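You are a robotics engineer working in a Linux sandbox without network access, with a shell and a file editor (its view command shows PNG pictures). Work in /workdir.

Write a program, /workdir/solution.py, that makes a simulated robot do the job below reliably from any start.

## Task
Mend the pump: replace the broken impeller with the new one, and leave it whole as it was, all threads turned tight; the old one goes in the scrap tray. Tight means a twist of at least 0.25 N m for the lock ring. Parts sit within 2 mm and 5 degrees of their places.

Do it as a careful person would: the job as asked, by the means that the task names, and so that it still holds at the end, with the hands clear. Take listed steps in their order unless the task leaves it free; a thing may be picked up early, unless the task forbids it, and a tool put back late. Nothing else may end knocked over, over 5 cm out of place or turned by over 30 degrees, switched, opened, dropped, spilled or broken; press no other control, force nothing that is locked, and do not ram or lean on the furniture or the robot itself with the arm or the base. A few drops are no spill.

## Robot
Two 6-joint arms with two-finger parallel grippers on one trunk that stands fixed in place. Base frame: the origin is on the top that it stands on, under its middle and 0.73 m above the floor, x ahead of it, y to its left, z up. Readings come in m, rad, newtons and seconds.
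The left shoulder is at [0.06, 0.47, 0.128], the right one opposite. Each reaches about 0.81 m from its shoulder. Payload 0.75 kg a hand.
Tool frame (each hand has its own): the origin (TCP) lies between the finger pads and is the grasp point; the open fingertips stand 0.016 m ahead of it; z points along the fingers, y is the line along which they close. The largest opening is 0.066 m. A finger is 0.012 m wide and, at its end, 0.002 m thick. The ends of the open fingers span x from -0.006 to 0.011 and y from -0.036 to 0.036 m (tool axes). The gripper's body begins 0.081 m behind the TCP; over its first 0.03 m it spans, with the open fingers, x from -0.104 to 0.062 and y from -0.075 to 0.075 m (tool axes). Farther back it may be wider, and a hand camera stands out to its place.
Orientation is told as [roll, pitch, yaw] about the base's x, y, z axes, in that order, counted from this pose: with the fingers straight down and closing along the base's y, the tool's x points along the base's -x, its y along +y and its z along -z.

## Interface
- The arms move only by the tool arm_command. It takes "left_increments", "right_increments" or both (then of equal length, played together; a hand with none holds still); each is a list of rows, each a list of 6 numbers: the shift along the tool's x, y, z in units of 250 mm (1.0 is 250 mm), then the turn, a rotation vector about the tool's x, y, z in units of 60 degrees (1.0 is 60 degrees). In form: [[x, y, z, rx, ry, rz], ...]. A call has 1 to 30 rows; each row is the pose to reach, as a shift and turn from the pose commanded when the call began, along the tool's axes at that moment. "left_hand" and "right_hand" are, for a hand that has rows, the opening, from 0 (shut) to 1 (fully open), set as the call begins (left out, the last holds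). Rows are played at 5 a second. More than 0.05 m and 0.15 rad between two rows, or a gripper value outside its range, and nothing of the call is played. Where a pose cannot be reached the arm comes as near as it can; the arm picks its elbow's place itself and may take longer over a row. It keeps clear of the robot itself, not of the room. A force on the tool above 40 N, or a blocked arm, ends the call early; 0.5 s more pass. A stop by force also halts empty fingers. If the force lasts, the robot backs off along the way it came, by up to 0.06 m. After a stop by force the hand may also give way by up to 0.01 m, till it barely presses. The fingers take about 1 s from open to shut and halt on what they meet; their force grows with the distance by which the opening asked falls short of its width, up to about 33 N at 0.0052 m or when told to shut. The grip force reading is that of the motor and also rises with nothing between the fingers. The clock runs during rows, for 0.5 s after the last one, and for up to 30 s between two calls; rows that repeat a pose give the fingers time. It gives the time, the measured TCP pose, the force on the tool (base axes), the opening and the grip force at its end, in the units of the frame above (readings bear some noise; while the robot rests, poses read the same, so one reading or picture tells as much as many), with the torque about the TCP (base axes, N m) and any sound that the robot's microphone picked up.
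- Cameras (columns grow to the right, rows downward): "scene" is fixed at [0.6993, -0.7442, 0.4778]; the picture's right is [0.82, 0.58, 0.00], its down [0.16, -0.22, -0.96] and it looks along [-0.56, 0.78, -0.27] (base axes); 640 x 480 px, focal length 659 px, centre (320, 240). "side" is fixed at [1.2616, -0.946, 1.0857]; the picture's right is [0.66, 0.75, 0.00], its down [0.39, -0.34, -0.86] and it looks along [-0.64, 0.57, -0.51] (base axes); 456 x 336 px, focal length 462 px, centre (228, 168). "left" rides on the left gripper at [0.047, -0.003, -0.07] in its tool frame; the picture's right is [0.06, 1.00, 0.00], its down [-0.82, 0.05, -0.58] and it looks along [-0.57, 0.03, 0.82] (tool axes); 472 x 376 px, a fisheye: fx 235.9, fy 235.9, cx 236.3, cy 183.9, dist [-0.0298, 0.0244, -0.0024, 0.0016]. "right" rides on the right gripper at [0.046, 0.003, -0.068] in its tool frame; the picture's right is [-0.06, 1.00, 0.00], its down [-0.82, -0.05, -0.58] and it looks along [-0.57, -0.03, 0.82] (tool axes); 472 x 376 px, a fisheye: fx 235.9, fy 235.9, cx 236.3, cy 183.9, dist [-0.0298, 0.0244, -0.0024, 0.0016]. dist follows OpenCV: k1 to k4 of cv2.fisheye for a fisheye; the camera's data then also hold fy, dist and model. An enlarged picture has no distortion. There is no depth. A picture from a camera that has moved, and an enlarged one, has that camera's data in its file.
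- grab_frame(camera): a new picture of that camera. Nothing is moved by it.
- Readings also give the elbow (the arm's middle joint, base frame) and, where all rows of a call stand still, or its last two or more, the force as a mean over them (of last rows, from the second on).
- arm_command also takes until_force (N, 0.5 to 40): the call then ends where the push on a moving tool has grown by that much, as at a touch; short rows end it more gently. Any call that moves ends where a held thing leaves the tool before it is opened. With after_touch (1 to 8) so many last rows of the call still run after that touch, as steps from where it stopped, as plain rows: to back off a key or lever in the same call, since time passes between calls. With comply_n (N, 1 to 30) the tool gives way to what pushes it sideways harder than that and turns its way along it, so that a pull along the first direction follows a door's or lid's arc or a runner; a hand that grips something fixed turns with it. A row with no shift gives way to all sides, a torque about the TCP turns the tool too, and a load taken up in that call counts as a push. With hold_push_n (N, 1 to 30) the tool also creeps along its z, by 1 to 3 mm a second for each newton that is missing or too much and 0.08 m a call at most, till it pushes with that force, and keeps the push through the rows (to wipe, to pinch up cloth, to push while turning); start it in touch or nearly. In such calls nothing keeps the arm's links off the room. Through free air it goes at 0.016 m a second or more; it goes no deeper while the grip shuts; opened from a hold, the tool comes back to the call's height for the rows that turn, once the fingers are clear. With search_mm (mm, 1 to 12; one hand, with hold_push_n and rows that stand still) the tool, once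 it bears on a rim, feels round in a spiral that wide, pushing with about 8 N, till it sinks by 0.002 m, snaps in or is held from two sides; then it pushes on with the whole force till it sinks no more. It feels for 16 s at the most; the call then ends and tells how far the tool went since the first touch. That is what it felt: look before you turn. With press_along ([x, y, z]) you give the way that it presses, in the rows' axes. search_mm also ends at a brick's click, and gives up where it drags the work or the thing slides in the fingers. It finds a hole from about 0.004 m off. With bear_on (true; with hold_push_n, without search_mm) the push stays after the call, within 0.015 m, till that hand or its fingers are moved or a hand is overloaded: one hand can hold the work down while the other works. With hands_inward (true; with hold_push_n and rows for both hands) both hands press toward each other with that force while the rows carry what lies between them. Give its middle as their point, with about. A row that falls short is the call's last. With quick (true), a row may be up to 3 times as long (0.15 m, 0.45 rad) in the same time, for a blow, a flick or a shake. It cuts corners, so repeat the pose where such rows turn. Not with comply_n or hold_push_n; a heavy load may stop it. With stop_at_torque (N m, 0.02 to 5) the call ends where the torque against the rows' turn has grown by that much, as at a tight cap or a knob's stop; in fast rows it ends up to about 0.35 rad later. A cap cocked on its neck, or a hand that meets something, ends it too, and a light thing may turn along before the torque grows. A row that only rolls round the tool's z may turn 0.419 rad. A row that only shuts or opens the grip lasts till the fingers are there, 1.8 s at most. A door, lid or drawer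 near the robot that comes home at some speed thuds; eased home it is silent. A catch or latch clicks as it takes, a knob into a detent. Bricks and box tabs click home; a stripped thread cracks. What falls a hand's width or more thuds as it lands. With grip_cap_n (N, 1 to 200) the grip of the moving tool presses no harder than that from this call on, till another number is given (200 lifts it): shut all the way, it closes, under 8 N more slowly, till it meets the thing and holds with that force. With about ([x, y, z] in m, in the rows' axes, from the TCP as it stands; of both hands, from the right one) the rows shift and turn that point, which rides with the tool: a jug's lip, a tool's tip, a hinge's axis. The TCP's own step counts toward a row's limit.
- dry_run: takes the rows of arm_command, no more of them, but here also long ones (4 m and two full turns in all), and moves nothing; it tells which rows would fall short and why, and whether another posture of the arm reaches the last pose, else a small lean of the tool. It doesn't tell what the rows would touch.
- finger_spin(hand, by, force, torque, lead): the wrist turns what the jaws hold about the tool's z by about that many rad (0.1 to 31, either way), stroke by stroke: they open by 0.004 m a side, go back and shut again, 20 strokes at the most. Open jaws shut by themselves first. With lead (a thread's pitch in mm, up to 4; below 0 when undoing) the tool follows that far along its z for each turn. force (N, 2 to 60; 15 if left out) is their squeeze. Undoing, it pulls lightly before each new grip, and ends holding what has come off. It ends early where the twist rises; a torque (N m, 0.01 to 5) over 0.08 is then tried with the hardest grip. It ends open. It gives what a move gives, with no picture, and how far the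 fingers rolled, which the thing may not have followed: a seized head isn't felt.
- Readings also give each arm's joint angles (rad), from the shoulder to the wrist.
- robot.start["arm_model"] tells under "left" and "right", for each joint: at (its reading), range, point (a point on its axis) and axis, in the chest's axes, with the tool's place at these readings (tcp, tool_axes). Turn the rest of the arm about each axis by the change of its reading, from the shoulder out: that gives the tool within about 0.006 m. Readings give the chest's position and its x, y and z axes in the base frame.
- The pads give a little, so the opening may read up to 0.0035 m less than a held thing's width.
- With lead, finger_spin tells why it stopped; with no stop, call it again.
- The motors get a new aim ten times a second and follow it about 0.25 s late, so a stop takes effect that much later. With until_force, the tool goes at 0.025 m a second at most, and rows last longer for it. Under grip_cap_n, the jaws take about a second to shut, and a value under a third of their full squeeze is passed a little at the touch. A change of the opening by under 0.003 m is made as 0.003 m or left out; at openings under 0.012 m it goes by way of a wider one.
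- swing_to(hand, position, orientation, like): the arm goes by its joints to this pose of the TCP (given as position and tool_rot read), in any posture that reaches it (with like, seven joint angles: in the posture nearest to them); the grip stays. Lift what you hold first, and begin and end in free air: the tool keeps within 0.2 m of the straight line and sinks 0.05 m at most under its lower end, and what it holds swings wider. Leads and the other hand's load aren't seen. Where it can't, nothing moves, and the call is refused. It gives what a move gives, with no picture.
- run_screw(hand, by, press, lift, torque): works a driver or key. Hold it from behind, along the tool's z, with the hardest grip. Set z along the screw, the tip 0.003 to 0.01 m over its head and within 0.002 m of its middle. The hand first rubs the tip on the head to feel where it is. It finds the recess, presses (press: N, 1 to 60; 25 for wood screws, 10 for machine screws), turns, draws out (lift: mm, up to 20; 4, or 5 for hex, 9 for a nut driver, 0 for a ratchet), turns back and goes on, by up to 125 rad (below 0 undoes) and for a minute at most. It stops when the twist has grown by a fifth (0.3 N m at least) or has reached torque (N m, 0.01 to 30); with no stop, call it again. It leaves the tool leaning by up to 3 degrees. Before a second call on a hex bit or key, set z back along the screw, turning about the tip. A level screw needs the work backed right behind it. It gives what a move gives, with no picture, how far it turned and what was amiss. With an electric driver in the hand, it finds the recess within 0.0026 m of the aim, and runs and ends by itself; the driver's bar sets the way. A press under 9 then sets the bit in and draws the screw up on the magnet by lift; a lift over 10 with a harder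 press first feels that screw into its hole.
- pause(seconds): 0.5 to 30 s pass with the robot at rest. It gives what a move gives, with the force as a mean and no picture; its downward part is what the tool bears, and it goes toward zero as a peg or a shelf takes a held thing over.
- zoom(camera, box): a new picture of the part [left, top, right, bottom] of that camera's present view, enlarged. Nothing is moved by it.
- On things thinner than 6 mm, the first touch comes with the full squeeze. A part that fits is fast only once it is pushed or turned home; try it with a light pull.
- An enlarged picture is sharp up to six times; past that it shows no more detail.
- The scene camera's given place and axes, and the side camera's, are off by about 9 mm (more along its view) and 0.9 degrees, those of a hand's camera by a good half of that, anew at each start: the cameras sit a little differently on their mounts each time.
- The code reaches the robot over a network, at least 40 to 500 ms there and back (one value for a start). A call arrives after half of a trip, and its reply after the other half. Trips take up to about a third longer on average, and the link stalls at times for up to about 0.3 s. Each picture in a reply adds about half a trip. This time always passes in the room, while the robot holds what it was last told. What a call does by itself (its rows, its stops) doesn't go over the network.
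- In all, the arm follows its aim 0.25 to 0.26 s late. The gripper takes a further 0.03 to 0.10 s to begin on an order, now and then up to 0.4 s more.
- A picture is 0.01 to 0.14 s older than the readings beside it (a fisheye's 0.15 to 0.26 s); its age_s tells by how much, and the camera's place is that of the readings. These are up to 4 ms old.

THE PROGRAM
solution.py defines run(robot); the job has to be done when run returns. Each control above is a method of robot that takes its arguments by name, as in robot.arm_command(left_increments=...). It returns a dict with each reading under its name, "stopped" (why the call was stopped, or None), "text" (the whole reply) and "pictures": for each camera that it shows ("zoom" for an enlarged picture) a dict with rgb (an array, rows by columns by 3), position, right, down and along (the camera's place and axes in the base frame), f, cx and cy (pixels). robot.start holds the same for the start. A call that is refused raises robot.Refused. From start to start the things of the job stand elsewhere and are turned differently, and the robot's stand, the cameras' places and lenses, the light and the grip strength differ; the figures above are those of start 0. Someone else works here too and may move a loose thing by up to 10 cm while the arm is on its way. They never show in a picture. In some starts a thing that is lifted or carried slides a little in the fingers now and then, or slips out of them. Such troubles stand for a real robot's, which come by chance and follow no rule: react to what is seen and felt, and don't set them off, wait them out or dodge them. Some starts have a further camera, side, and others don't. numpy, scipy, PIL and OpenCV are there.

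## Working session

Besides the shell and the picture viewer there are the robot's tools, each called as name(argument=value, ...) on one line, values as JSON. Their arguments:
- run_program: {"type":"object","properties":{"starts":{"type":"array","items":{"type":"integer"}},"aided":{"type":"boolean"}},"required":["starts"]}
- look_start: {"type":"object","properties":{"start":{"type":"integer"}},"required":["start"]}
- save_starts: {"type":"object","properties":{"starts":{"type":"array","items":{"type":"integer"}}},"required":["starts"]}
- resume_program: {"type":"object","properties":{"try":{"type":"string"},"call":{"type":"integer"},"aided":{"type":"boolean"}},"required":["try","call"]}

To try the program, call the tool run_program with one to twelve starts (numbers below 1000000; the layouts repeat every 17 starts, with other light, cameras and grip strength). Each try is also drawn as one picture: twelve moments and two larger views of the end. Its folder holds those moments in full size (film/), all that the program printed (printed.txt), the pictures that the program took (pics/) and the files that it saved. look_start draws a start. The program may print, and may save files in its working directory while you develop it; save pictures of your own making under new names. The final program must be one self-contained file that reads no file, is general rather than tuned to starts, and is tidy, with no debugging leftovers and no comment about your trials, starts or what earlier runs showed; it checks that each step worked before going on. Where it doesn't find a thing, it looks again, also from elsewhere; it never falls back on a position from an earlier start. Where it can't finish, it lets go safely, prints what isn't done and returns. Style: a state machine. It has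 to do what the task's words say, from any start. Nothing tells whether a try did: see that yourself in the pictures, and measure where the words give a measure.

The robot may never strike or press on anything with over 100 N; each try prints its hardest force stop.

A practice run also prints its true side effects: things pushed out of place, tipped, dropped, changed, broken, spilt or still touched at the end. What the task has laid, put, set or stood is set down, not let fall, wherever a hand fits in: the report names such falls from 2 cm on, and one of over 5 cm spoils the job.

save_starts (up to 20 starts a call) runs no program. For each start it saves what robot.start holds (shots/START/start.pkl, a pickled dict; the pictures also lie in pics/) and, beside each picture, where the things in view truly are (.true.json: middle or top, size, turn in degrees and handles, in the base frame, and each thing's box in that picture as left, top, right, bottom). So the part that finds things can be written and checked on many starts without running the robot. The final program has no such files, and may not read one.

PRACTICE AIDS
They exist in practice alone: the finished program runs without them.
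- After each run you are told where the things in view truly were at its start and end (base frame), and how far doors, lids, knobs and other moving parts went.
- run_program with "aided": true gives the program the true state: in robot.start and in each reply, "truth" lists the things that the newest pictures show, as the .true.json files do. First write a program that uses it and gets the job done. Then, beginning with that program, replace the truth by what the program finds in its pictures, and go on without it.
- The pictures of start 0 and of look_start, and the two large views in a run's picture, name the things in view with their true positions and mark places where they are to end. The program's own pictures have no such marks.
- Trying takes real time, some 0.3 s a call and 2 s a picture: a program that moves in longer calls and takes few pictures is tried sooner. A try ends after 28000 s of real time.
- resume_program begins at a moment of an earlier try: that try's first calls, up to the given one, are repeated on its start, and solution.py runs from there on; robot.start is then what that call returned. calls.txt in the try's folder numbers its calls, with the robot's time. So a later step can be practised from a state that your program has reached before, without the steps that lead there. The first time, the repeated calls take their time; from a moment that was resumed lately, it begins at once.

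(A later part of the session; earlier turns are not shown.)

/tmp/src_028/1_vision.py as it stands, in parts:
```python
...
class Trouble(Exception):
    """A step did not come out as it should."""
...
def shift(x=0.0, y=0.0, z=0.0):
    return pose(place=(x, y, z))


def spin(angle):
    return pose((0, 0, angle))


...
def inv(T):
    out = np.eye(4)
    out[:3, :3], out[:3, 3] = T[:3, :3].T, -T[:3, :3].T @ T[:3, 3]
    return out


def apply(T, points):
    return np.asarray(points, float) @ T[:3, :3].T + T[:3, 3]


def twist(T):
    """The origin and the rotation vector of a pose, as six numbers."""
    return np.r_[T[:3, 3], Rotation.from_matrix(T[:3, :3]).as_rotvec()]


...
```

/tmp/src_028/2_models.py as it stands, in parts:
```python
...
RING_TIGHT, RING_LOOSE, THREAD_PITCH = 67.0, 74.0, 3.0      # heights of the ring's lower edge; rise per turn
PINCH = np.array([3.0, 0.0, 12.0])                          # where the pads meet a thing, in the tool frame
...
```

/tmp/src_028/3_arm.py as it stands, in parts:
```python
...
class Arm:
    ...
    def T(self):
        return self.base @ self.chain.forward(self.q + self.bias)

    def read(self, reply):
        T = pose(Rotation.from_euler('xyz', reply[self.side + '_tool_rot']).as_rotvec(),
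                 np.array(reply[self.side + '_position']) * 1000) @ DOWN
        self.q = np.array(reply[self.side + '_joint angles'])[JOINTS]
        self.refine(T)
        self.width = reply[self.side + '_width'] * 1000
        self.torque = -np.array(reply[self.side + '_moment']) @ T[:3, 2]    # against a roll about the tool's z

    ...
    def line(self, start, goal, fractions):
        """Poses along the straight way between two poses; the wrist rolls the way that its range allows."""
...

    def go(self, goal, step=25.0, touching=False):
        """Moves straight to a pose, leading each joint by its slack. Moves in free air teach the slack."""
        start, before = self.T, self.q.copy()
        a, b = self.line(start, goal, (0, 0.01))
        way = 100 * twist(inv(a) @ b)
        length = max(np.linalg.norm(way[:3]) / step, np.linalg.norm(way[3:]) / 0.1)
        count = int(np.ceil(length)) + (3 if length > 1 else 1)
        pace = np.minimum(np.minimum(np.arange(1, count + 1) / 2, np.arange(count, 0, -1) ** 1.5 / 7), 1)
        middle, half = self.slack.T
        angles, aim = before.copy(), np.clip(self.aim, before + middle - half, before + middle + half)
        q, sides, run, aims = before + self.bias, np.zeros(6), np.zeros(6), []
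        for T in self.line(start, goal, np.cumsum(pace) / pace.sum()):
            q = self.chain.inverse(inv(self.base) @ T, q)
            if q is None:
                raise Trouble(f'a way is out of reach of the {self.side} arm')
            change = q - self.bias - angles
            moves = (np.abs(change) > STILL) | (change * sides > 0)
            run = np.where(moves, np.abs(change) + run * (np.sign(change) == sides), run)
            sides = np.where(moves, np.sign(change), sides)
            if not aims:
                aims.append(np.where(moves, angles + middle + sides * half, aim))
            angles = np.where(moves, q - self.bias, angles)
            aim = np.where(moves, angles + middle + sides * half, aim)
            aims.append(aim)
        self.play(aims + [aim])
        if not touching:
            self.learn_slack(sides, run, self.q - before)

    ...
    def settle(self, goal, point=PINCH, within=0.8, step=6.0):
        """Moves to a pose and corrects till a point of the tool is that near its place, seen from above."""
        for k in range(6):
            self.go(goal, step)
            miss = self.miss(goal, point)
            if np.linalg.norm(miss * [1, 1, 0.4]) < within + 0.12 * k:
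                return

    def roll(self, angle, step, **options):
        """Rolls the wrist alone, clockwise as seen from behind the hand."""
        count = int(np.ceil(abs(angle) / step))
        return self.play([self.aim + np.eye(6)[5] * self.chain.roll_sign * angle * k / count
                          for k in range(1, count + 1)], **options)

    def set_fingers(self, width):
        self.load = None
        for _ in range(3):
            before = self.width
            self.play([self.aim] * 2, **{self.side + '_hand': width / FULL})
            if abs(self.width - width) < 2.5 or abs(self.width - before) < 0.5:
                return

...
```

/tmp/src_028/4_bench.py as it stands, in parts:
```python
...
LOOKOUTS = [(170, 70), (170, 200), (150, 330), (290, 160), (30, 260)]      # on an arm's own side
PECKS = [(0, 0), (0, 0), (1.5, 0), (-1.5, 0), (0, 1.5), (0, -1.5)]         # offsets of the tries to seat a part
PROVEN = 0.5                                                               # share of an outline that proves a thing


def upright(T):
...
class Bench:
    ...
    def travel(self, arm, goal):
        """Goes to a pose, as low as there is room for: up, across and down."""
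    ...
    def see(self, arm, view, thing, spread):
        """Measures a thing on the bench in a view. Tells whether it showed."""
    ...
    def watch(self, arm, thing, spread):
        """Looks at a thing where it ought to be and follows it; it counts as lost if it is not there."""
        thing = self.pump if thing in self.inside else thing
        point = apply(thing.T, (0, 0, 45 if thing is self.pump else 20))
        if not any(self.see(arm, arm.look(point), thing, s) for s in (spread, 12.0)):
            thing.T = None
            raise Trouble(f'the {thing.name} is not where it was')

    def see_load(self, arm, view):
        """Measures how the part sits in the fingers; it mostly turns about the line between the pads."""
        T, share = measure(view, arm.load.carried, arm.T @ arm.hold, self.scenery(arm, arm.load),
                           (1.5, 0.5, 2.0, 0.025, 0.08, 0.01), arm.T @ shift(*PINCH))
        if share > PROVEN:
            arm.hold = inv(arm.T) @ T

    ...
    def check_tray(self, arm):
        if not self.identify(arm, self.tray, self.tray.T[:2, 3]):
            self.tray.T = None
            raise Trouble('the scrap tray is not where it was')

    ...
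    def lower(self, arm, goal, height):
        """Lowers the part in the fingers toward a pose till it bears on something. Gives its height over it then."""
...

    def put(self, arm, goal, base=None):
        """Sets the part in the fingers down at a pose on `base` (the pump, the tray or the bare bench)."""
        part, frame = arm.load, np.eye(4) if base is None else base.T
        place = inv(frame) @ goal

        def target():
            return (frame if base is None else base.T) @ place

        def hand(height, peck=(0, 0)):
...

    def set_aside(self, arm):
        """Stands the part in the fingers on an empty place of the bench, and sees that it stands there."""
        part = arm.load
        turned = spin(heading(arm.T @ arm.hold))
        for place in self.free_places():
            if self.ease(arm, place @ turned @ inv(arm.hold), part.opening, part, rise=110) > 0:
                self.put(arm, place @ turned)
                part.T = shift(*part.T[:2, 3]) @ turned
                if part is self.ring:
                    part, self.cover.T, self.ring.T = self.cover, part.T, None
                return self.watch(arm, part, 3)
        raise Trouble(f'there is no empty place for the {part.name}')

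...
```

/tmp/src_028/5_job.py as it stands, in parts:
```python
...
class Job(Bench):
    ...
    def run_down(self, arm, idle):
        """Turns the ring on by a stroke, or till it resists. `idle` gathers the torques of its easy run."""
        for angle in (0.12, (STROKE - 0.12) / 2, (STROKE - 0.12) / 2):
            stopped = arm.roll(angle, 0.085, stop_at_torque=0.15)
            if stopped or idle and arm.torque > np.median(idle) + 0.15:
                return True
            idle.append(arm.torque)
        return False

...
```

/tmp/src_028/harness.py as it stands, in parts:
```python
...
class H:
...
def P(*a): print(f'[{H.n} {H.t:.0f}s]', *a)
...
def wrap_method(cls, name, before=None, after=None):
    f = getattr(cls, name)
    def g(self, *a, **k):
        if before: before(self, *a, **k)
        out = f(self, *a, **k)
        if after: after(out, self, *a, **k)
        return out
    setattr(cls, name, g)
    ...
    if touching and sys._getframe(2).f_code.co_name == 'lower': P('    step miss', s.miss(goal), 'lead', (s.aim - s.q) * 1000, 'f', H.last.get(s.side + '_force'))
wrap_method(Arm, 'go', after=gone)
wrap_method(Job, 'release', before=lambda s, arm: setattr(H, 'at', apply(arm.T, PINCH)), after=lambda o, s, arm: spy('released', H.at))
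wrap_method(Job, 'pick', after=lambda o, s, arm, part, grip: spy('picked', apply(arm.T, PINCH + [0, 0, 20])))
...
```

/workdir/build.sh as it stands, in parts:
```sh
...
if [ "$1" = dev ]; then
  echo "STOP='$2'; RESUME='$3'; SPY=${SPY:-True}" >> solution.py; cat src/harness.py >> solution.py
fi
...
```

View /tmp/m.png

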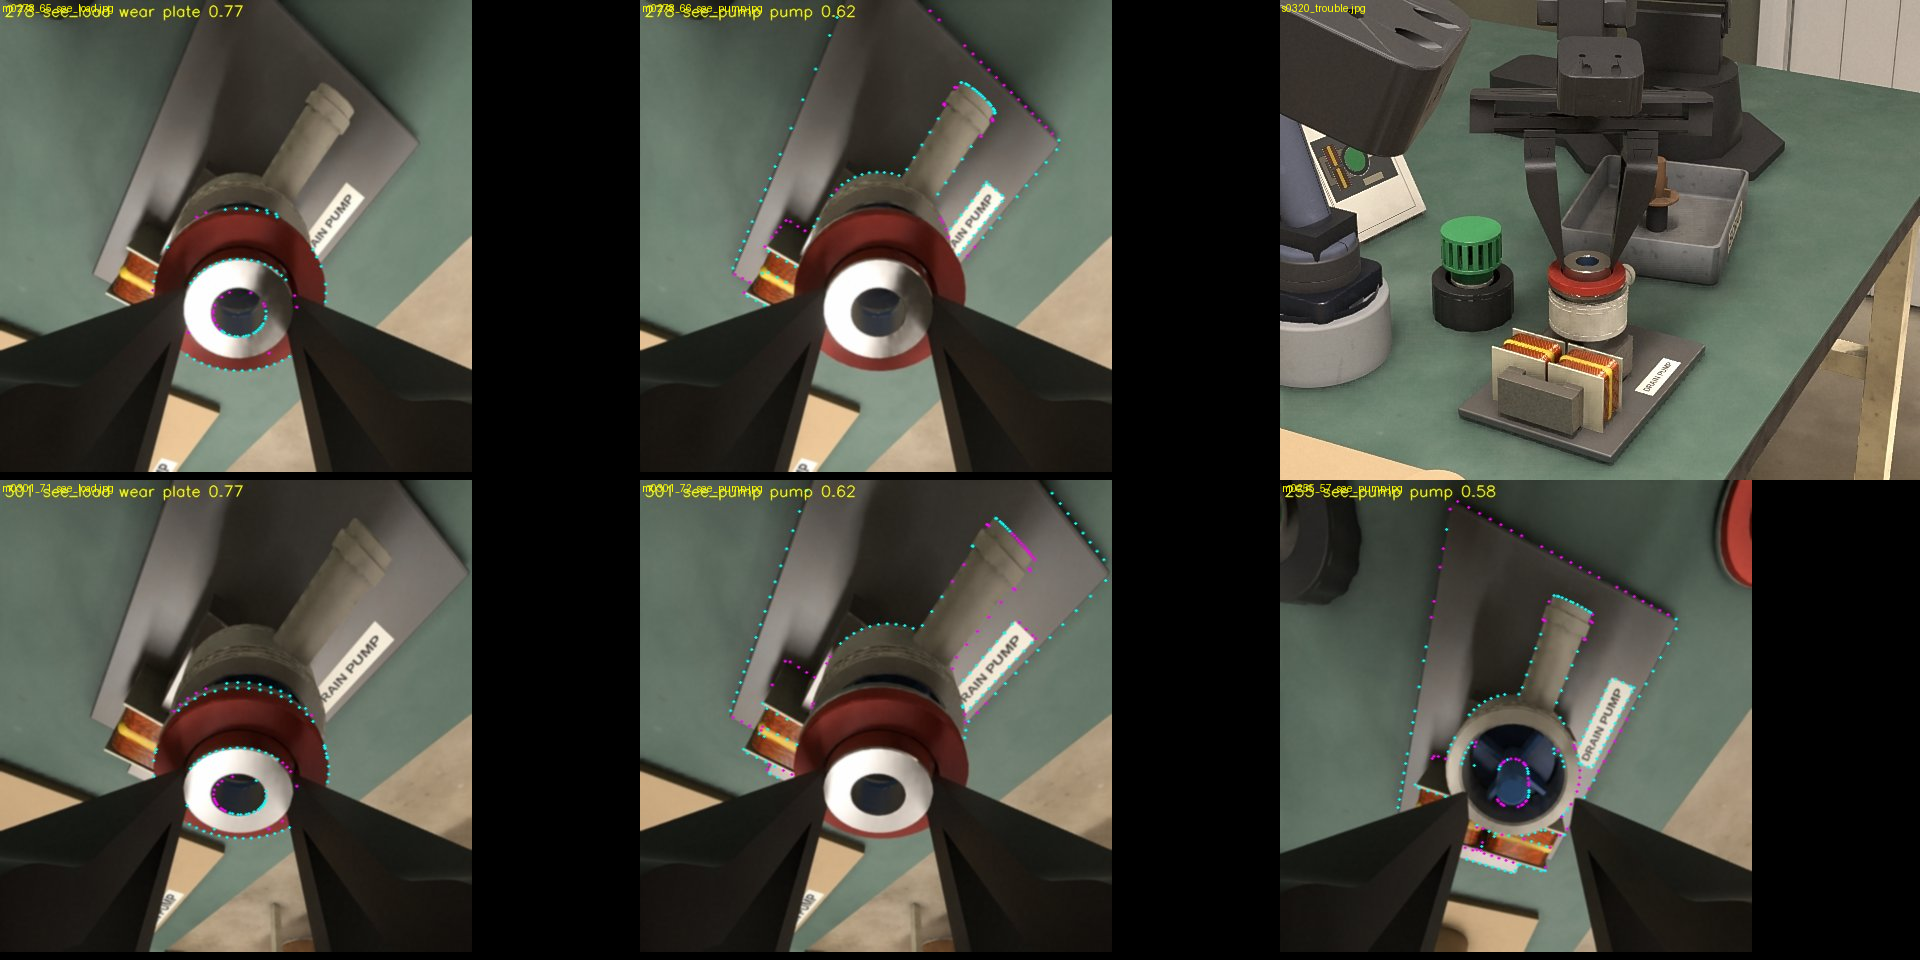

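```bash
cd /workdir && python3 - <<'EOF'
s=open('src/3_arm.py').read()
a=s.index("    def go(self, goal"); b=s.index("        middle, half = self.slack.T")
s=s[:a]+'''    def go(self, goal, step=25.0, touching=False):
        """Moves straight to a pose, by so many mm a row at most."""
        a, b = self.line(self.T, goal, (0, 0.01))
        way = 100 * twist(inv(a) @ b)
        length = max(np.linalg.norm(way[:3]) / step, np.linalg.norm(way[3:]) / 0.1)
        count = int(np.ceil(length)) + (3 if length > 1 else 1)
        pace = np.minimum(np.minimum(np.arange(1, count + 1) / 2, np.arange(count, 0, -1) ** 1.5 / 7), 1)
        self.trace(self.line(self.T, goal, np.cumsum(pace) / pace.sum()), touching)

    def trace(self, poses, touching):
        """Moves through poses, leading each joint by its slack. Moves in free air teach the slack."""
        before = self.q.copy()
'''+s[b:]
s=s.replace("        for T in self.line(start, goal, np.cumsum(pace) / pace.sum()):\n","        for T in poses:\n")
open('src/3_arm.py','w').write(s)

s=open('src/4_bench.py').read()
s=s.replace("""PECKS = [(0, 0), (0, 0), (1.5, 0), (-1.5, 0), (0, 1.5), (0, -1.5)]         # offsets of the tries to seat a part
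""","")
a=s.index("    def put(self"); b=s.index("    def set_aside(self")
s=s[:a]+'''    def stir(self, arm, goal, height, radius):
        """Slides the part round a spiral under a light push, so that it drops in if it is caught on a rim."""
        arm.trace([goal @ spin(0.55 * k) @ shift(radius * min(1, k / 10, (27 - k) / 3), 0, height - 2.5) @ spin(-0.55 * k)
                   @ inv(arm.hold) for k in range(28)], touching=True)
        return (inv(goal) @ arm.T @ arm.hold)[2, 3]

    def sink(self, arm, goal, height):
        """Lowers the part in the fingers into its seat, feeling for the way. Gives the height at which it rests."""
        rest = self.lower(arm, goal, height)
        for radius in (2.0, 3.0, 4.0):
            if rest < (0.6 if radius == 2 else SEATED):
                break
            before, rest = rest, self.stir(arm, goal, rest, radius)
            if before - rest > 1.2:
                rest = self.lower(arm, goal, rest)
        return rest

    def put(self, arm, goal, base=None):
        """Sets the part in the fingers down at a pose on `base` (the pump, the tray or the bare bench)."""
        part, frame = arm.load, np.eye(4) if base is None else base.T
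        place = inv(frame) @ goal

        def target():
            return (frame if base is None else base.T) @ place

        def hand(height):
            return target() @ shift(z=height) @ inv(arm.hold)

        def look():
            view = arm.look(apply(arm.T, PINCH + [0, 0, 25]))
            self.see_load(arm, view)
            if base is self.pump and not self.see(arm, view, base, 3):
                self.watch(arm, base, 8)

        if base is self.tray:
            self.check_tray(arm)
        height = part.entry - part.seat if base is self.pump else part.hang + 7
        self.travel(arm, hand(height + (40 if base is self.tray else 14)))
        look()
        for _ in range(3):
            arm.go(hand(height), 6)
            if base is self.pump:
                look()
                arm.settle(hand(height), apply(arm.hold, (0, 0, 0)), step=3)
            rest = (self.sink if base is self.pump else self.lower)(arm, target(), height)
            if rest < (SEATED if base is self.pump else 4.5):
                return self.release(arm)
            height = min(height, rest + 6)
        raise Trouble(f'the {part.name} does not go down to its place')

    def release(self, arm):
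        """Takes the push off the part, lets go of it and draws the fingers back."""
        part = arm.load
        arm.go(arm.T, touching=True)
        part.T = arm.T @ arm.hold
        arm.set_fingers(part.width + 7 if part is self.plate else part.opening)
        free = (68 if part is self.ring else max(z for _, _, z, _ in part.hull)) - part.tips
        arm.go(shift(*(free + 15) * part.T[:3, 2]) @ arm.T, 8)
        arm.set_fingers(part.opening)

'''+s[b:]
s=s.replace("""# share of an outline that proves a thing
""","""# share of an outline that proves a thing
SEATED = 2.6                                                               # a part that rests lower is in its seat
""")
open('src/4_bench.py','w').write(s)

s=open('src/3_arm.py').read()
s=s.replace("""        self.load = None
        for _ in range(3):
            before = self.width
""","""        self.load = None
        for _ in range(3 if abs(self.width - width) > 1 else 0):
            before = self.width
""")
open('src/3_arm.py','w').write(s)

s=open('src/5_job.py').read()
s=s.replace("stopped = arm.roll(angle, 0.085, stop_at_torque=0.15)","stopped = arm.roll(angle, 0.085 if self.ring.seat > RING_TIGHT + 3 else 0.06, stop_at_torque=0.15)")
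open('src/5_job.py','w').write(s)
s=open('src/harness.py').read()
s=s.replace("wrap_method(Arm, 'go', after=gone)\n","wrap_method(Job, 'stir', after=lambda o, s, arm, goal, h, r: P('  stirred', r, f'{h:.1f} -> {o:.1f}', 'xy', (inv(goal) @ arm.T @ arm.hold)[:2, 3], 'f', H.last.get(arm.side + '_force')))\n")
open('src/harness.py','w').write(s)
EOF
ls runs/028_start5/*.pkl; ./build.sh dev fit_top /workdir/runs/028_start5/state_fit_plate_255.pkl; grep -n "^25[3-7]" runs/028_start5/calls.txt | cut -c1-150
```

```text
runs/028_start5/state_check_520.pkl
runs/028_start5/state_fit_new_192.pkl
runs/028_start5/state_fit_plate_255.pkl
runs/028_start5/state_fit_plate_335.pkl
runs/028_start5/state_fit_top_391.pkl
runs/028_start5/state_open_top_35.pkl
runs/028_start5/state_prepare_0.pkl
runs/028_start5/state_remove_plate_137.pkl
runs/028_start5/state_scrap_old_164.pkl
runs/028_start5/state_survey_6.pkl
runs/028_start5/state_tighten_427.pkl
1459 lib.py
253:253 488.5 s zoom
254:254 491.8 s arm_command
255:255 492.1 s zoom
256:256 495.5 s arm_command
257:257 498.5 s arm_command
```

```bash
cd /workdir && ls && wc -l src/*.py && cat build.sh show.sh && cat src/4_bench.py
```

```text
a1.py
a2.py
a3.py
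a4.py
a5.py
a6.py
arm.py
build.sh
dev.py
e1.py
e10.py
e11.py
e12.py
e13.py
e14.py
e15.py
e16.py
e17.py
e18.py
e19.py
e2.py
e20.py
e3.py
e4.py
e5.py
e6.py
e7.py
e8.py
e9.py
ex.py
geo.py
kin.py
lib.py
lib0.py
mk.sh
mont.py
pics
runs
shots
show.sh
solution.py
src
start0
t1.py
t2.py
vis.py
  353 src/1_vision.py
   88 src/2_models.py
  265 src/3_arm.py
  433 src/4_bench.py
  320 src/5_job.py
  117 src/harness.py
 1576 total
#!/bin/bash
# build.sh final | build.sh dev [stop-state] [resume.pkl] ; SPY=False to skip scene zooms
cd /workdir; cat src/[1-5]_*.py > lib.py; cp lib.py solution.py
if [ "$1" = dev ]; then
  echo "STOP='$2'; RESUME='$3'; SPY=${SPY:-True}" >> solution.py; cat src/harness.py >> solution.py
fi
python3 -c "import ast;ast.parse(open('solution.py').read())" && wc -l lib.py
#!/bin/bash
# show.sh rundir fromcall tocall : compact log
awk -v a=$2 -v b=$3 '{ if (match($0,/^\[[0-9]+/)) n=substr($0,2,RLENGTH-1)+0; if (n>=a && n<=b) print }' runs/$1/printed.txt | grep -v '^  File\|^    \|^Traceback\|^<run_path' | sed 's/| pump leaf[^|]*//; s/| brush[^|]*//; s/np.float64//g; s/  */ /g' | cut -c1-${4:-200}


# ---------------------------------------------------------------- seeing, moving and carrying

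TRUNK = [(0, 0, 50, 52), (0, 0, 90, 42)] + [(-0.22 * (z - 75), 0, z, 24) for z in range(120, 480, 30)]
LOOKOUTS = [(170, 70), (170, 200), (150, 330), (290, 160), (30, 260)]      # on an arm's own side
PROVEN = 0.5                                                               # share of an outline that proves a thing
SEATED = 2.6                                                               # a part that rests lower is in its seat


def upright(T):
    """The pose of something that stands on the bench, with its axis kept where it is at the working height."""
    return shift(*apply(T, (0, 0, 75))[:2]) @ spin(heading(T))


def levelled(T):
    """The same place and axis, spun so that y is level and x points downhill."""
    axis = T[:3, 2]
    return shift(*T[:3, 3]) @ spin(np.arctan2(axis[1], axis[0])) @ pitch(tilt(T))


class Bench:
    """What is known of the things on the bench, and the skills that look at them and carry them."""

    def __init__(self, robot):
        self.arms = [Arm(robot, 'left'), Arm(robot, 'right')]
        self.pump = Thing('pump', None, None)
        self.tray = Thing('scrap tray', tray_model(), [(x, y, 35, 50) for x in (-40, 40) for y in (-25, 25)],
                          (STEEL, (80, 65), 30))
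        self.old, self.new = impeller('old impeller', BROWN), impeller('new impeller', BLUE)
        self.plate = Part('wear plate', PLATE, [(0, 0, 20, 25)], (RED, (24,), 14),
                          tips=15.3, width=30, opening=44, seat=70, entry=92)
        self.cover = Part('cover', COVER + RING, [(0, 0, 30, 30), (0, 0, 68, 22)], (GREEN, (22,), 62),
                          tips=47, width=42.8, opening=FULL, seat=84, entry=106,
                          seated=COVER, carried=COVER + raised(RING, -17), hang=17)
        self.ring = Part('lock ring', RING, [(0, 0, 30, 30)], tips=10, width=58.5, opening=FULL, seat=RING_TIGHT,
                         entry=106, carried=RING + raised(COVER, -12.7), hang=13, centre=0.0)
        self.things = [self.pump, self.tray, self.old, self.new, self.plate, self.cover, self.ring]
        self.inside = []
        self.assemble([self.old, self.plate, self.cover, self.ring])
        self.bare = np.zeros(GRID.shape[:2], bool)      # where the bench was seen to be empty

    def assemble(self, parts):
        """Notes which parts are in the pump."""
        for part in self.inside:
            part.T = None if self.pump.T is None else self.pump.T @ shift(z=part.seat)
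        self.inside = parts
        self.pump.solids = BODY + [solid for part in parts for solid in raised(part.seated, part.seat)]
        self.pump.hull = [(-18, -48, 48, 30), (18, -48, 48, 30), (0, 42, 66, 18), (0, 0, 75, 27)]
        self.pump.hull += [(x, y, z + part.seat, r) for part in parts for x, y, z, r in part.hull]

    def without(self, part):
        return [other for other in self.inside if other is not part]

    def standing(self, *but):
        """The things whose place on the bench is known."""
        absent = [*but, *self.inside, *(arm.load for arm in self.arms)]
        return [thing for thing in self.things if thing.T is not None and thing not in absent]

    def scenery(self, arm, *but):
        """All the solids that the arm's camera may see."""
        return arm.solids(arm.load not in but) + [s for thing in self.standing(*but) for s in moved(thing.solids, thing.T)]

    # -- moving

    def clearance(self, T, balls, *but):
        """The room between the hand at this pose and everything else."""
        posts = np.array(TRUNK + [(*apply(thing.T, top), r) for thing in self.standing(*but) for *top, r in thing.hull]
                         + [(*arm.shoulder, 450, 70) for arm in self.arms])
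        centres = apply(T, balls[:, :3])
        beside = np.linalg.norm(centres[:, None, :2] - posts[:, :2], axis=2) - posts[:, 3]
        gaps = np.hypot(np.maximum(beside, 0), np.maximum(centres[:, None, 2] - posts[:, 2], 0)).min(1)
        return (np.minimum(gaps, centres[:, 2] + 8) - balls[:, 3]).min()

    def ease(self, arm, T, width, *but, rise=70):
        """How good a pose is for work; minus infinity if the arm cannot be there and above it."""
        balls = arm.spheres(width)
        room = min(self.clearance(shift(z=z) @ T, balls, *but) for z in (0, rise))
        q = arm.solve(T) if room > 3 else None
        if q is None or arm.solve(shift(z=rise) @ T) is None:
            return -np.inf
        return min(room, 25) - 4 * abs(q[5]) - 6 * abs(q[3]) - 10 * max(0.0, 0.8 - q[2])

    def travel(self, arm, goal):
        """Goes to a pose, as low as there is room for: up, across and down."""
        balls, margin = arm.spheres(arm.width, arm.load), 12 if arm.calibrated else 25
        start = arm.T
        for height in np.arange(min(start[2, 3], goal[2, 3]), 330, 12):
            a, b = (shift(z=max(0.0, height - T[2, 3])) @ T for T in (start, goal))
            if arm.solve(b) is None:
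                break
            middle = arm.line(a, b, [0.5])[0]
            for way in ([a, b], [a, shift(*70 * unit(middle[:2, 3])) @ middle, b]):
                if all(arm.solve(T) is not None for T in way[1:]) and all(
                        self.clearance(T, balls) > margin
                        for leg in zip(way, way[1:]) for T in arm.line(*leg, np.linspace(0, 1, 20))):
                    for T in way[int(a[2, 3] <= start[2, 3]):] + [goal] * int(b[2, 3] > goal[2, 3]):
                        arm.go(T, 15 if arm.load else 28)
                    return
        raise Trouble(f'the {arm.side} arm finds no free way')

    def park(self, arm):
        place = arm.shoulder * [1, 0.85] + [200, 0]
        if np.linalg.norm(arm.T[:2, 3] - place) > 30:
            self.travel(arm, shift(*place, 255) @ spin(arm.azimuth(place)) @ DOWN)

    def use(self, arm):
        """Gets the other arm out of this one's way."""
        for other in self.arms:
            if other is not arm:
                self.park(other)
        return arm

    def hover(self, arm, point, height):
        """Brings the hand over a point, or as near as the arm reaches with room to spare. Tells whether it could."""
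        facing, balls = arm.azimuth(point), arm.spheres(arm.width, arm.load)
        for back in (20, 55, 90, 125, -15, -50):
            for turn in (0, 0.6, -0.6, 1.2, -1.2):
                T = shift(*point[:2], height) @ spin(facing) @ shift(-back) @ spin(turn) @ DOWN
                if self.clearance(T, balls) > 27 and arm.solve(T) is not None:
                    self.travel(arm, T)
                    return True
        return False

    # -- seeing

    def nearest_arm(self, point):
        return min(self.arms, key=lambda arm: np.linalg.norm(point[:2] - arm.shoulder))

    def see_pump(self, arm, view, spread=3.0):
        """Measures the pump in a view. Tells whether it showed."""
        rise, lean = (1.5, 0.01) if arm.calibrated else (8.0, 0.06)
        prior = upright(self.pump.T) if arm.calibrated else self.pump.T
        T, share = measure(view, self.pump.solids, prior, self.scenery(arm, self.pump),
                           (spread, spread, rise, lean, lean, spread / 60), shift(*apply(prior, (0, 0, 75))),
                           0.62)
        if share > PROVEN - 0.08:
            self.pump.T = T
        return share > PROVEN - 0.08

    def see(self, arm, view, thing, spread):
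        """Measures a thing on the bench in a view. Tells whether it showed."""
        if thing is self.pump:
            return self.see_pump(arm, view, spread)
        lying = tilt(thing.T) > 0.6
        lean = 0.04 if lying else 0.012
        T, share = measure(view, thing.solids, thing.T, self.scenery(arm, thing),
                           (spread, spread, min(spread, 5), lean, lean, spread / 50), shift(*apply(thing.T, (0, 0, 25))))
        if share > PROVEN:
            thing.T = T
        return share > PROVEN

    def watch(self, arm, thing, spread):
        """Looks at a thing where it ought to be and follows it; it counts as lost if it is not there."""
        thing = self.pump if thing in self.inside else thing
        point = apply(thing.T, (0, 0, 45 if thing is self.pump else 20))
        if not any(self.see(arm, arm.look(point), thing, s) for s in (spread, 12.0)):
            thing.T = None
            raise Trouble(f'the {thing.name} is not where it was')

    def see_load(self, arm, view):
        """Measures how the part sits in the fingers; it mostly turns about the line between the pads."""
        T, share = measure(view, arm.load.carried, arm.T @ arm.hold, self.scenery(arm, arm.load),
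                           (1.5, 0.5, 2.0, 0.025, 0.08, 0.01), arm.T @ shift(*PINCH))
        if share > PROVEN:
            arm.hold = inv(arm.T) @ T

    def identify(self, arm, thing, place):
        """Tells whether a patch of colour at this place is the thing, and notes its pose."""
        big, height = thing in (self.pump, self.tray), thing.patch[2]
        if not self.hover(arm, place, 215 if big else 150):
            return False
        patches = [T for T in arm.look_wide().patches(*thing.patch, least=0.33 if thing is self.tray and not arm.load else 0.15)
                   if np.linalg.norm(T[:2, 3] - place) < (120 if thing is self.tray else 70)]
        if not patches:
            return False
        patch = min(patches, key=lambda T: np.linalg.norm(T[:2, 3] - place))
        if thing is self.tray:
            thing.T = patch
            return True
        view, others = arm.look(apply(patch, (0, 0, min(height, 60)))), self.scenery(arm, thing)
        guesses = sorted((slide(view, thing.solids, shift(*patch[:2, 3]) @ stance, others, 35 if big else 22)
                          for stance in thing.stances), key=lambda guess: -guess[1])
        lean = 0.02 if arm.calibrated else 0.06
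        T, share = max((measure(view, thing.solids, T, others, (8, 8, 10, lean, lean, 0.2),
                                shift(*apply(T, (0, 0, height / 2)))) for T, _ in guesses[:4]), key=lambda f: f[1])
        if share > PROVEN + 0.05:
            thing.T = T
        return share > PROVEN + 0.05

    def find(self, thing, near):
        """Looks for a thing from one lookout after another, the ones near a likely place first."""
        thing.T = None
        lookouts = [(arm, np.array([x, y * np.sign(arm.shoulder[1])])) for arm in self.arms for x, y in LOOKOUTS]
        first = self.nearest_arm(np.array(near))
        lookouts.sort(key=lambda item: np.linalg.norm(item[1] - near[:2]) + 120 * (item[0] is not first))
        for arm, lookout in lookouts:
            self.use(arm)
            if self.pump.T is not None:
                self.calibrate(arm)
            self.hover(arm, lookout, 250)
            for place in [T[:2, 3] for T in arm.look_wide().patches(*thing.patch)[:3]]:
                taken = any(np.linalg.norm(place - apply(other.T, top)[:2]) < 0.8 * r
                            for other in self.standing(self.tray) for *top, r in other.hull)
                if not taken and np.hypot(*place) > 55 and 130 < np.linalg.norm(place - arm.shoulder) < 600:
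                    if self.identify(arm, thing, place):
                        return arm
        raise Trouble(f'the {thing.name} is nowhere to be seen')

    def check_tray(self, arm):
        if not self.identify(arm, self.tray, self.tray.T[:2, 3]):
            self.tray.T = None
            raise Trouble('the scrap tray is not where it was')

    def calibrate(self, arm):
        """Looks at the pump from several poses to learn how the arm's true pose differs from its readings."""
        if arm.calibrated:
            return
        self.use(arm)
        known, top = self.pump.T, max(z for _, _, z, _ in self.pump.hull)
        shared = any(other.calibrated for other in self.arms)
        facing, sightings = arm.azimuth(known[:2, 3]), []
        side = np.sign(arm.shoulder[1])
        for back, across, above, turn, lean in ((45, 0, 75, 0, 0), (0, 0, 50, 0, 0), (0, 0, 50, 1.5, 0), (30, 0, 50, -0.6, 0),
                                                (20, 0, 55, 0, 0.3), (40, 80, 50, 0, 0), (115, 30, 5, 0, 0)):
            T = (shift(*self.pump.T[:2, 3], top + above) @ spin(facing) @ shift(-back, across * side)
                 @ spin(turn * side) @ pitch(-lean) @ DOWN)
            if arm.solve(T) is None or self.clearance(T, arm.spheres(arm.width)) < 26:
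                continue
            self.travel(arm, T)
            if self.see_pump(arm, arm.look(apply(self.pump.T, (0, 0, 50))), 6 if sightings else 15):
                sightings.append((arm.q.copy(), inv(arm.T) @ self.pump.T))
        if len(sightings) < 3:
            self.pump.T = None
            raise Trouble(f'the {arm.side} arm saw the pump too seldom to calibrate itself')
        before = arm.mount
        self.pump.T, error = arm.calibrate(sightings)
        if error > 3.5:
            arm.bias, arm.mount, self.pump.T = np.zeros(6), before, known
            raise Trouble(f'the views of the {arm.side} arm do not agree')
        if shared:
            arm.base, self.pump.T = upright(known) @ inv(self.pump.T), upright(known)
        arm.calibrated = True

    def map_bench(self, arm):
        """Finds out where the bench is empty on an arm's side."""
        self.bare[:] = False
        x, y = self.pump.T[:2, 3]
        for ahead, aside in ((60, 90), (50, 200), (60, 310)):
            self.hover(arm, np.array([x + ahead, y + aside * np.sign(arm.shoulder[1])]), 250)
            self.bare |= arm.look_wide().bare_bench()

    def free_places(self):
        """Empty places on the bench that leave a part and the fingers room, the best first."""
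        bare = cv2.morphologyEx(self.bare.astype(np.uint8), cv2.MORPH_CLOSE, np.ones((3, 3)))
        room = cv2.distanceTransform(np.pad(bare, 1), cv2.DIST_L2, 5)[1:-1, 1:-1] * CELL
        for thing in self.standing():
            for *top, r in thing.hull:
                room = np.minimum(room, np.linalg.norm(GRID - apply(thing.T, top)[:2], axis=2) - r - 12)
        places, room = GRID[::4, ::4][room[::4, ::4] > 37], room[::4, ::4][room[::4, ::4] > 37]
        cost = np.linalg.norm(places - self.pump.T[:2, 3], axis=1) - 6 * np.minimum(room, 58)
        return [shift(*place) for place in places[np.argsort(cost)]]

    # -- carrying

    def pose_of(self, part):
        return self.pump.T @ shift(z=part.seat) if part in self.inside else part.T

    def plan(self, part, goal, base=None, arms=None):
        """The best way to bring a part to a pose on `base`: its merit, arm, grip and the part's pose at the end."""
        lying = tilt(self.pose_of(part)) > 0.3
        if lying:
            part.T = levelled(part.T)
        T, yaws = self.pose_of(part), np.arange(24) * np.pi / 12
        if lying:
            grips = [part.grip(yaw, -share * tilt(T)) for yaw in (0, np.pi) for share in (0.5, 0.36, 0.64)]
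        else:
            grips, yaws = [part.grip(yaw) for yaw in yaws], [heading(T) - heading(goal)]
        source, best = self.pump if part in self.inside else part, (-np.inf, None, None, None)
        for arm in arms or self.arms:
            for grip in grips:
                start = self.ease(arm, T @ grip, part.opening, source) + 10 * arm.calibrated
                for yaw in yaws if start > -np.inf else ():
                    merit = start + self.ease(arm, goal @ spin(yaw) @ grip, part.opening, part, base)
                    best = max(best, (merit, arm, grip, goal @ spin(yaw)), key=lambda way: way[0])
        return best

    def pick(self, arm, part, grip):
        """Takes a part, looking at it again on the way down, and lifts it clear."""
        def hand(depth):
            return self.pose_of(part) @ grip @ shift(z=depth)

        arm.set_fingers(part.opening)
        free = max(z for _, _, z, _ in part.hull) - part.tips
        self.travel(arm, hand(-free - 40))
        self.watch(arm, part, 6)
        arm.go(hand(-free - 8), 12)
        self.watch(arm, part, 3)
        arm.settle(hand(-free - 4), within=1.5)
        for _ in range(4):
            arm.go(hand(0), 5)
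            self.watch(arm, part, 1.5)
            if np.linalg.norm(arm.miss(hand(0))) > 1.0:
                arm.settle(hand(0), step=3)
            miss = arm.miss(hand(0))
            if np.linalg.norm(miss[:2]) < 1.6 and abs(miss[2]) < (1.1 if part is self.plate else 3):
                break
            arm.go(hand(-4), 3)
        self.close_on(arm, part)
        rise = part.entry - part.seat + 6 if part in self.inside else part.hang + 22
        self.assemble(self.without(part))
        arm.go(shift(z=rise) @ arm.T, 4, touching=True)
        self.see_load(arm, arm.look(apply(arm.T, PINCH)))

    def close_on(self, arm, part):
        arm.set_fingers(0)
        if abs(arm.width - part.width) > 3.5:
            raise Trouble(f'the fingers did not get hold of the {part.name}')
        hold = inv(arm.T) @ self.pose_of(part)
        arm.load, arm.hold = part, shift(y=-apply(hold, (0, 0, part.tips + 4))[1]) @ hold

    def lower(self, arm, goal, height):
        """Lowers the part in the fingers toward a pose till it bears on something. Gives its height over it then."""
        z = height
        while height > 0.4 and z > -9:
            z, before = max(z - 4.5, min(z - 2.5, -1)), height
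            arm.go(goal @ shift(z=z) @ inv(arm.hold), 2.3, touching=True)
            height = (inv(goal) @ arm.T @ arm.hold)[2, 3]
            if before - height < 1.0 and height - z > 4:
                break
        return height

    def stir(self, arm, goal, height, radius):
        """Slides the part round a spiral under a light push, so that it drops in if it is caught on a rim."""
        arm.trace([goal @ spin(0.55 * k) @ shift(radius * min(1, k / 10, (27 - k) / 3), 0, height - 2.5) @ spin(-0.55 * k)
                   @ inv(arm.hold) for k in range(28)], touching=True)
        return (inv(goal) @ arm.T @ arm.hold)[2, 3]

    def sink(self, arm, goal, height):
        """Lowers the part in the fingers into its seat, feeling for the way. Gives the height at which it rests."""
        rest = self.lower(arm, goal, height)
        for radius in (2.0, 3.0, 4.0):
            if rest < (0.6 if radius == 2 else SEATED):
                break
            before, rest = rest, self.stir(arm, goal, rest, radius)
            if before - rest > 1.2:
                rest = self.lower(arm, goal, rest)
        return rest

    def put(self, arm, goal, base=None):
        """Sets the part in the fingers down at a pose on `base` (the pump, the tray or the bare bench)."""
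        part, frame = arm.load, np.eye(4) if base is None else base.T
        place = inv(frame) @ goal

        def target():
            return (frame if base is None else base.T) @ place

        def hand(height):
            return target() @ shift(z=height) @ inv(arm.hold)

        def look():
            view = arm.look(apply(arm.T, PINCH + [0, 0, 25]))
            self.see_load(arm, view)
            if base is self.pump and not self.see(arm, view, base, 3):
                self.watch(arm, base, 8)

        if base is self.tray:
            self.check_tray(arm)
        height = part.entry - part.seat if base is self.pump else part.hang + 7
        self.travel(arm, hand(height + (40 if base is self.tray else 14)))
        look()
        for _ in range(3):
            arm.go(hand(height), 6)
            if base is self.pump:
                look()
                arm.settle(hand(height), apply(arm.hold, (0, 0, 0)), step=3)
            rest = (self.sink if base is self.pump else self.lower)(arm, target(), height)
            if rest < (SEATED if base is self.pump else 4.5):
                return self.release(arm)
            height = min(height, rest + 6)
        raise Trouble(f'the {part.name} does not go down to its place')

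    def release(self, arm):
        """Takes the push off the part, lets go of it and draws the fingers back."""
        part = arm.load
        arm.go(arm.T, touching=True)
        part.T = arm.T @ arm.hold
        arm.set_fingers(part.width + 7 if part is self.plate else part.opening)
        free = (68 if part is self.ring else max(z for _, _, z, _ in part.hull)) - part.tips
        arm.go(shift(*(free + 15) * part.T[:3, 2]) @ arm.T, 8)
        arm.set_fingers(part.opening)

    def set_aside(self, arm):
        """Stands the part in the fingers on an empty place of the bench, and sees that it stands there."""
        part = arm.load
        turned = spin(heading(arm.T @ arm.hold))
        for place in self.free_places():
            if self.ease(arm, place @ turned @ inv(arm.hold), part.opening, part, rise=110) > 0:
                self.put(arm, place @ turned)
                part.T = shift(*part.T[:2, 3]) @ turned
                if part is self.ring:
                    part, self.cover.T, self.ring.T = self.cover, part.T, None
                return self.watch(arm, part, 3)
        raise Trouble(f'there is no empty place for the {part.name}')

    def carry(self, part, base, height):
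        """Brings a part into the pump or the tray; by way of the bench if no arm reaches both ends."""
        for _ in range(3):
            merit, arm, grip, goal = self.plan(part, base.T @ shift(z=height), base)
            if arm is None:
                self.pass_over(part, base)
            elif not arm.calibrated:
                self.calibrate(arm)
            else:
                self.pick(self.use(arm), part, grip)
                self.put(arm, goal, base)
                return arm
        raise Trouble(f'no arm can bring the {part.name} to the {base.name}')

    def pass_over(self, part, base):
        """Stands a part where the arm that is nearer to `base` reaches it."""
        taker = self.nearest_arm(base.T[:3, 3])
        self.calibrate(self.use(taker))
        self.map_bench(taker)
        for place in self.free_places():
            if self.ease(taker, place @ part.grip(taker.azimuth(place[:2, 3])), part.opening, part) > 0:
                merit, arm, grip, goal = self.plan(part, place)
                if arm is not None:
                    self.calibrate(self.use(arm))
                    self.pick(arm, part, grip)
                    self.put(arm, goal)
                    return self.watch(arm, part, 4)
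        raise Trouble(f'the {part.name} is out of reach')
```

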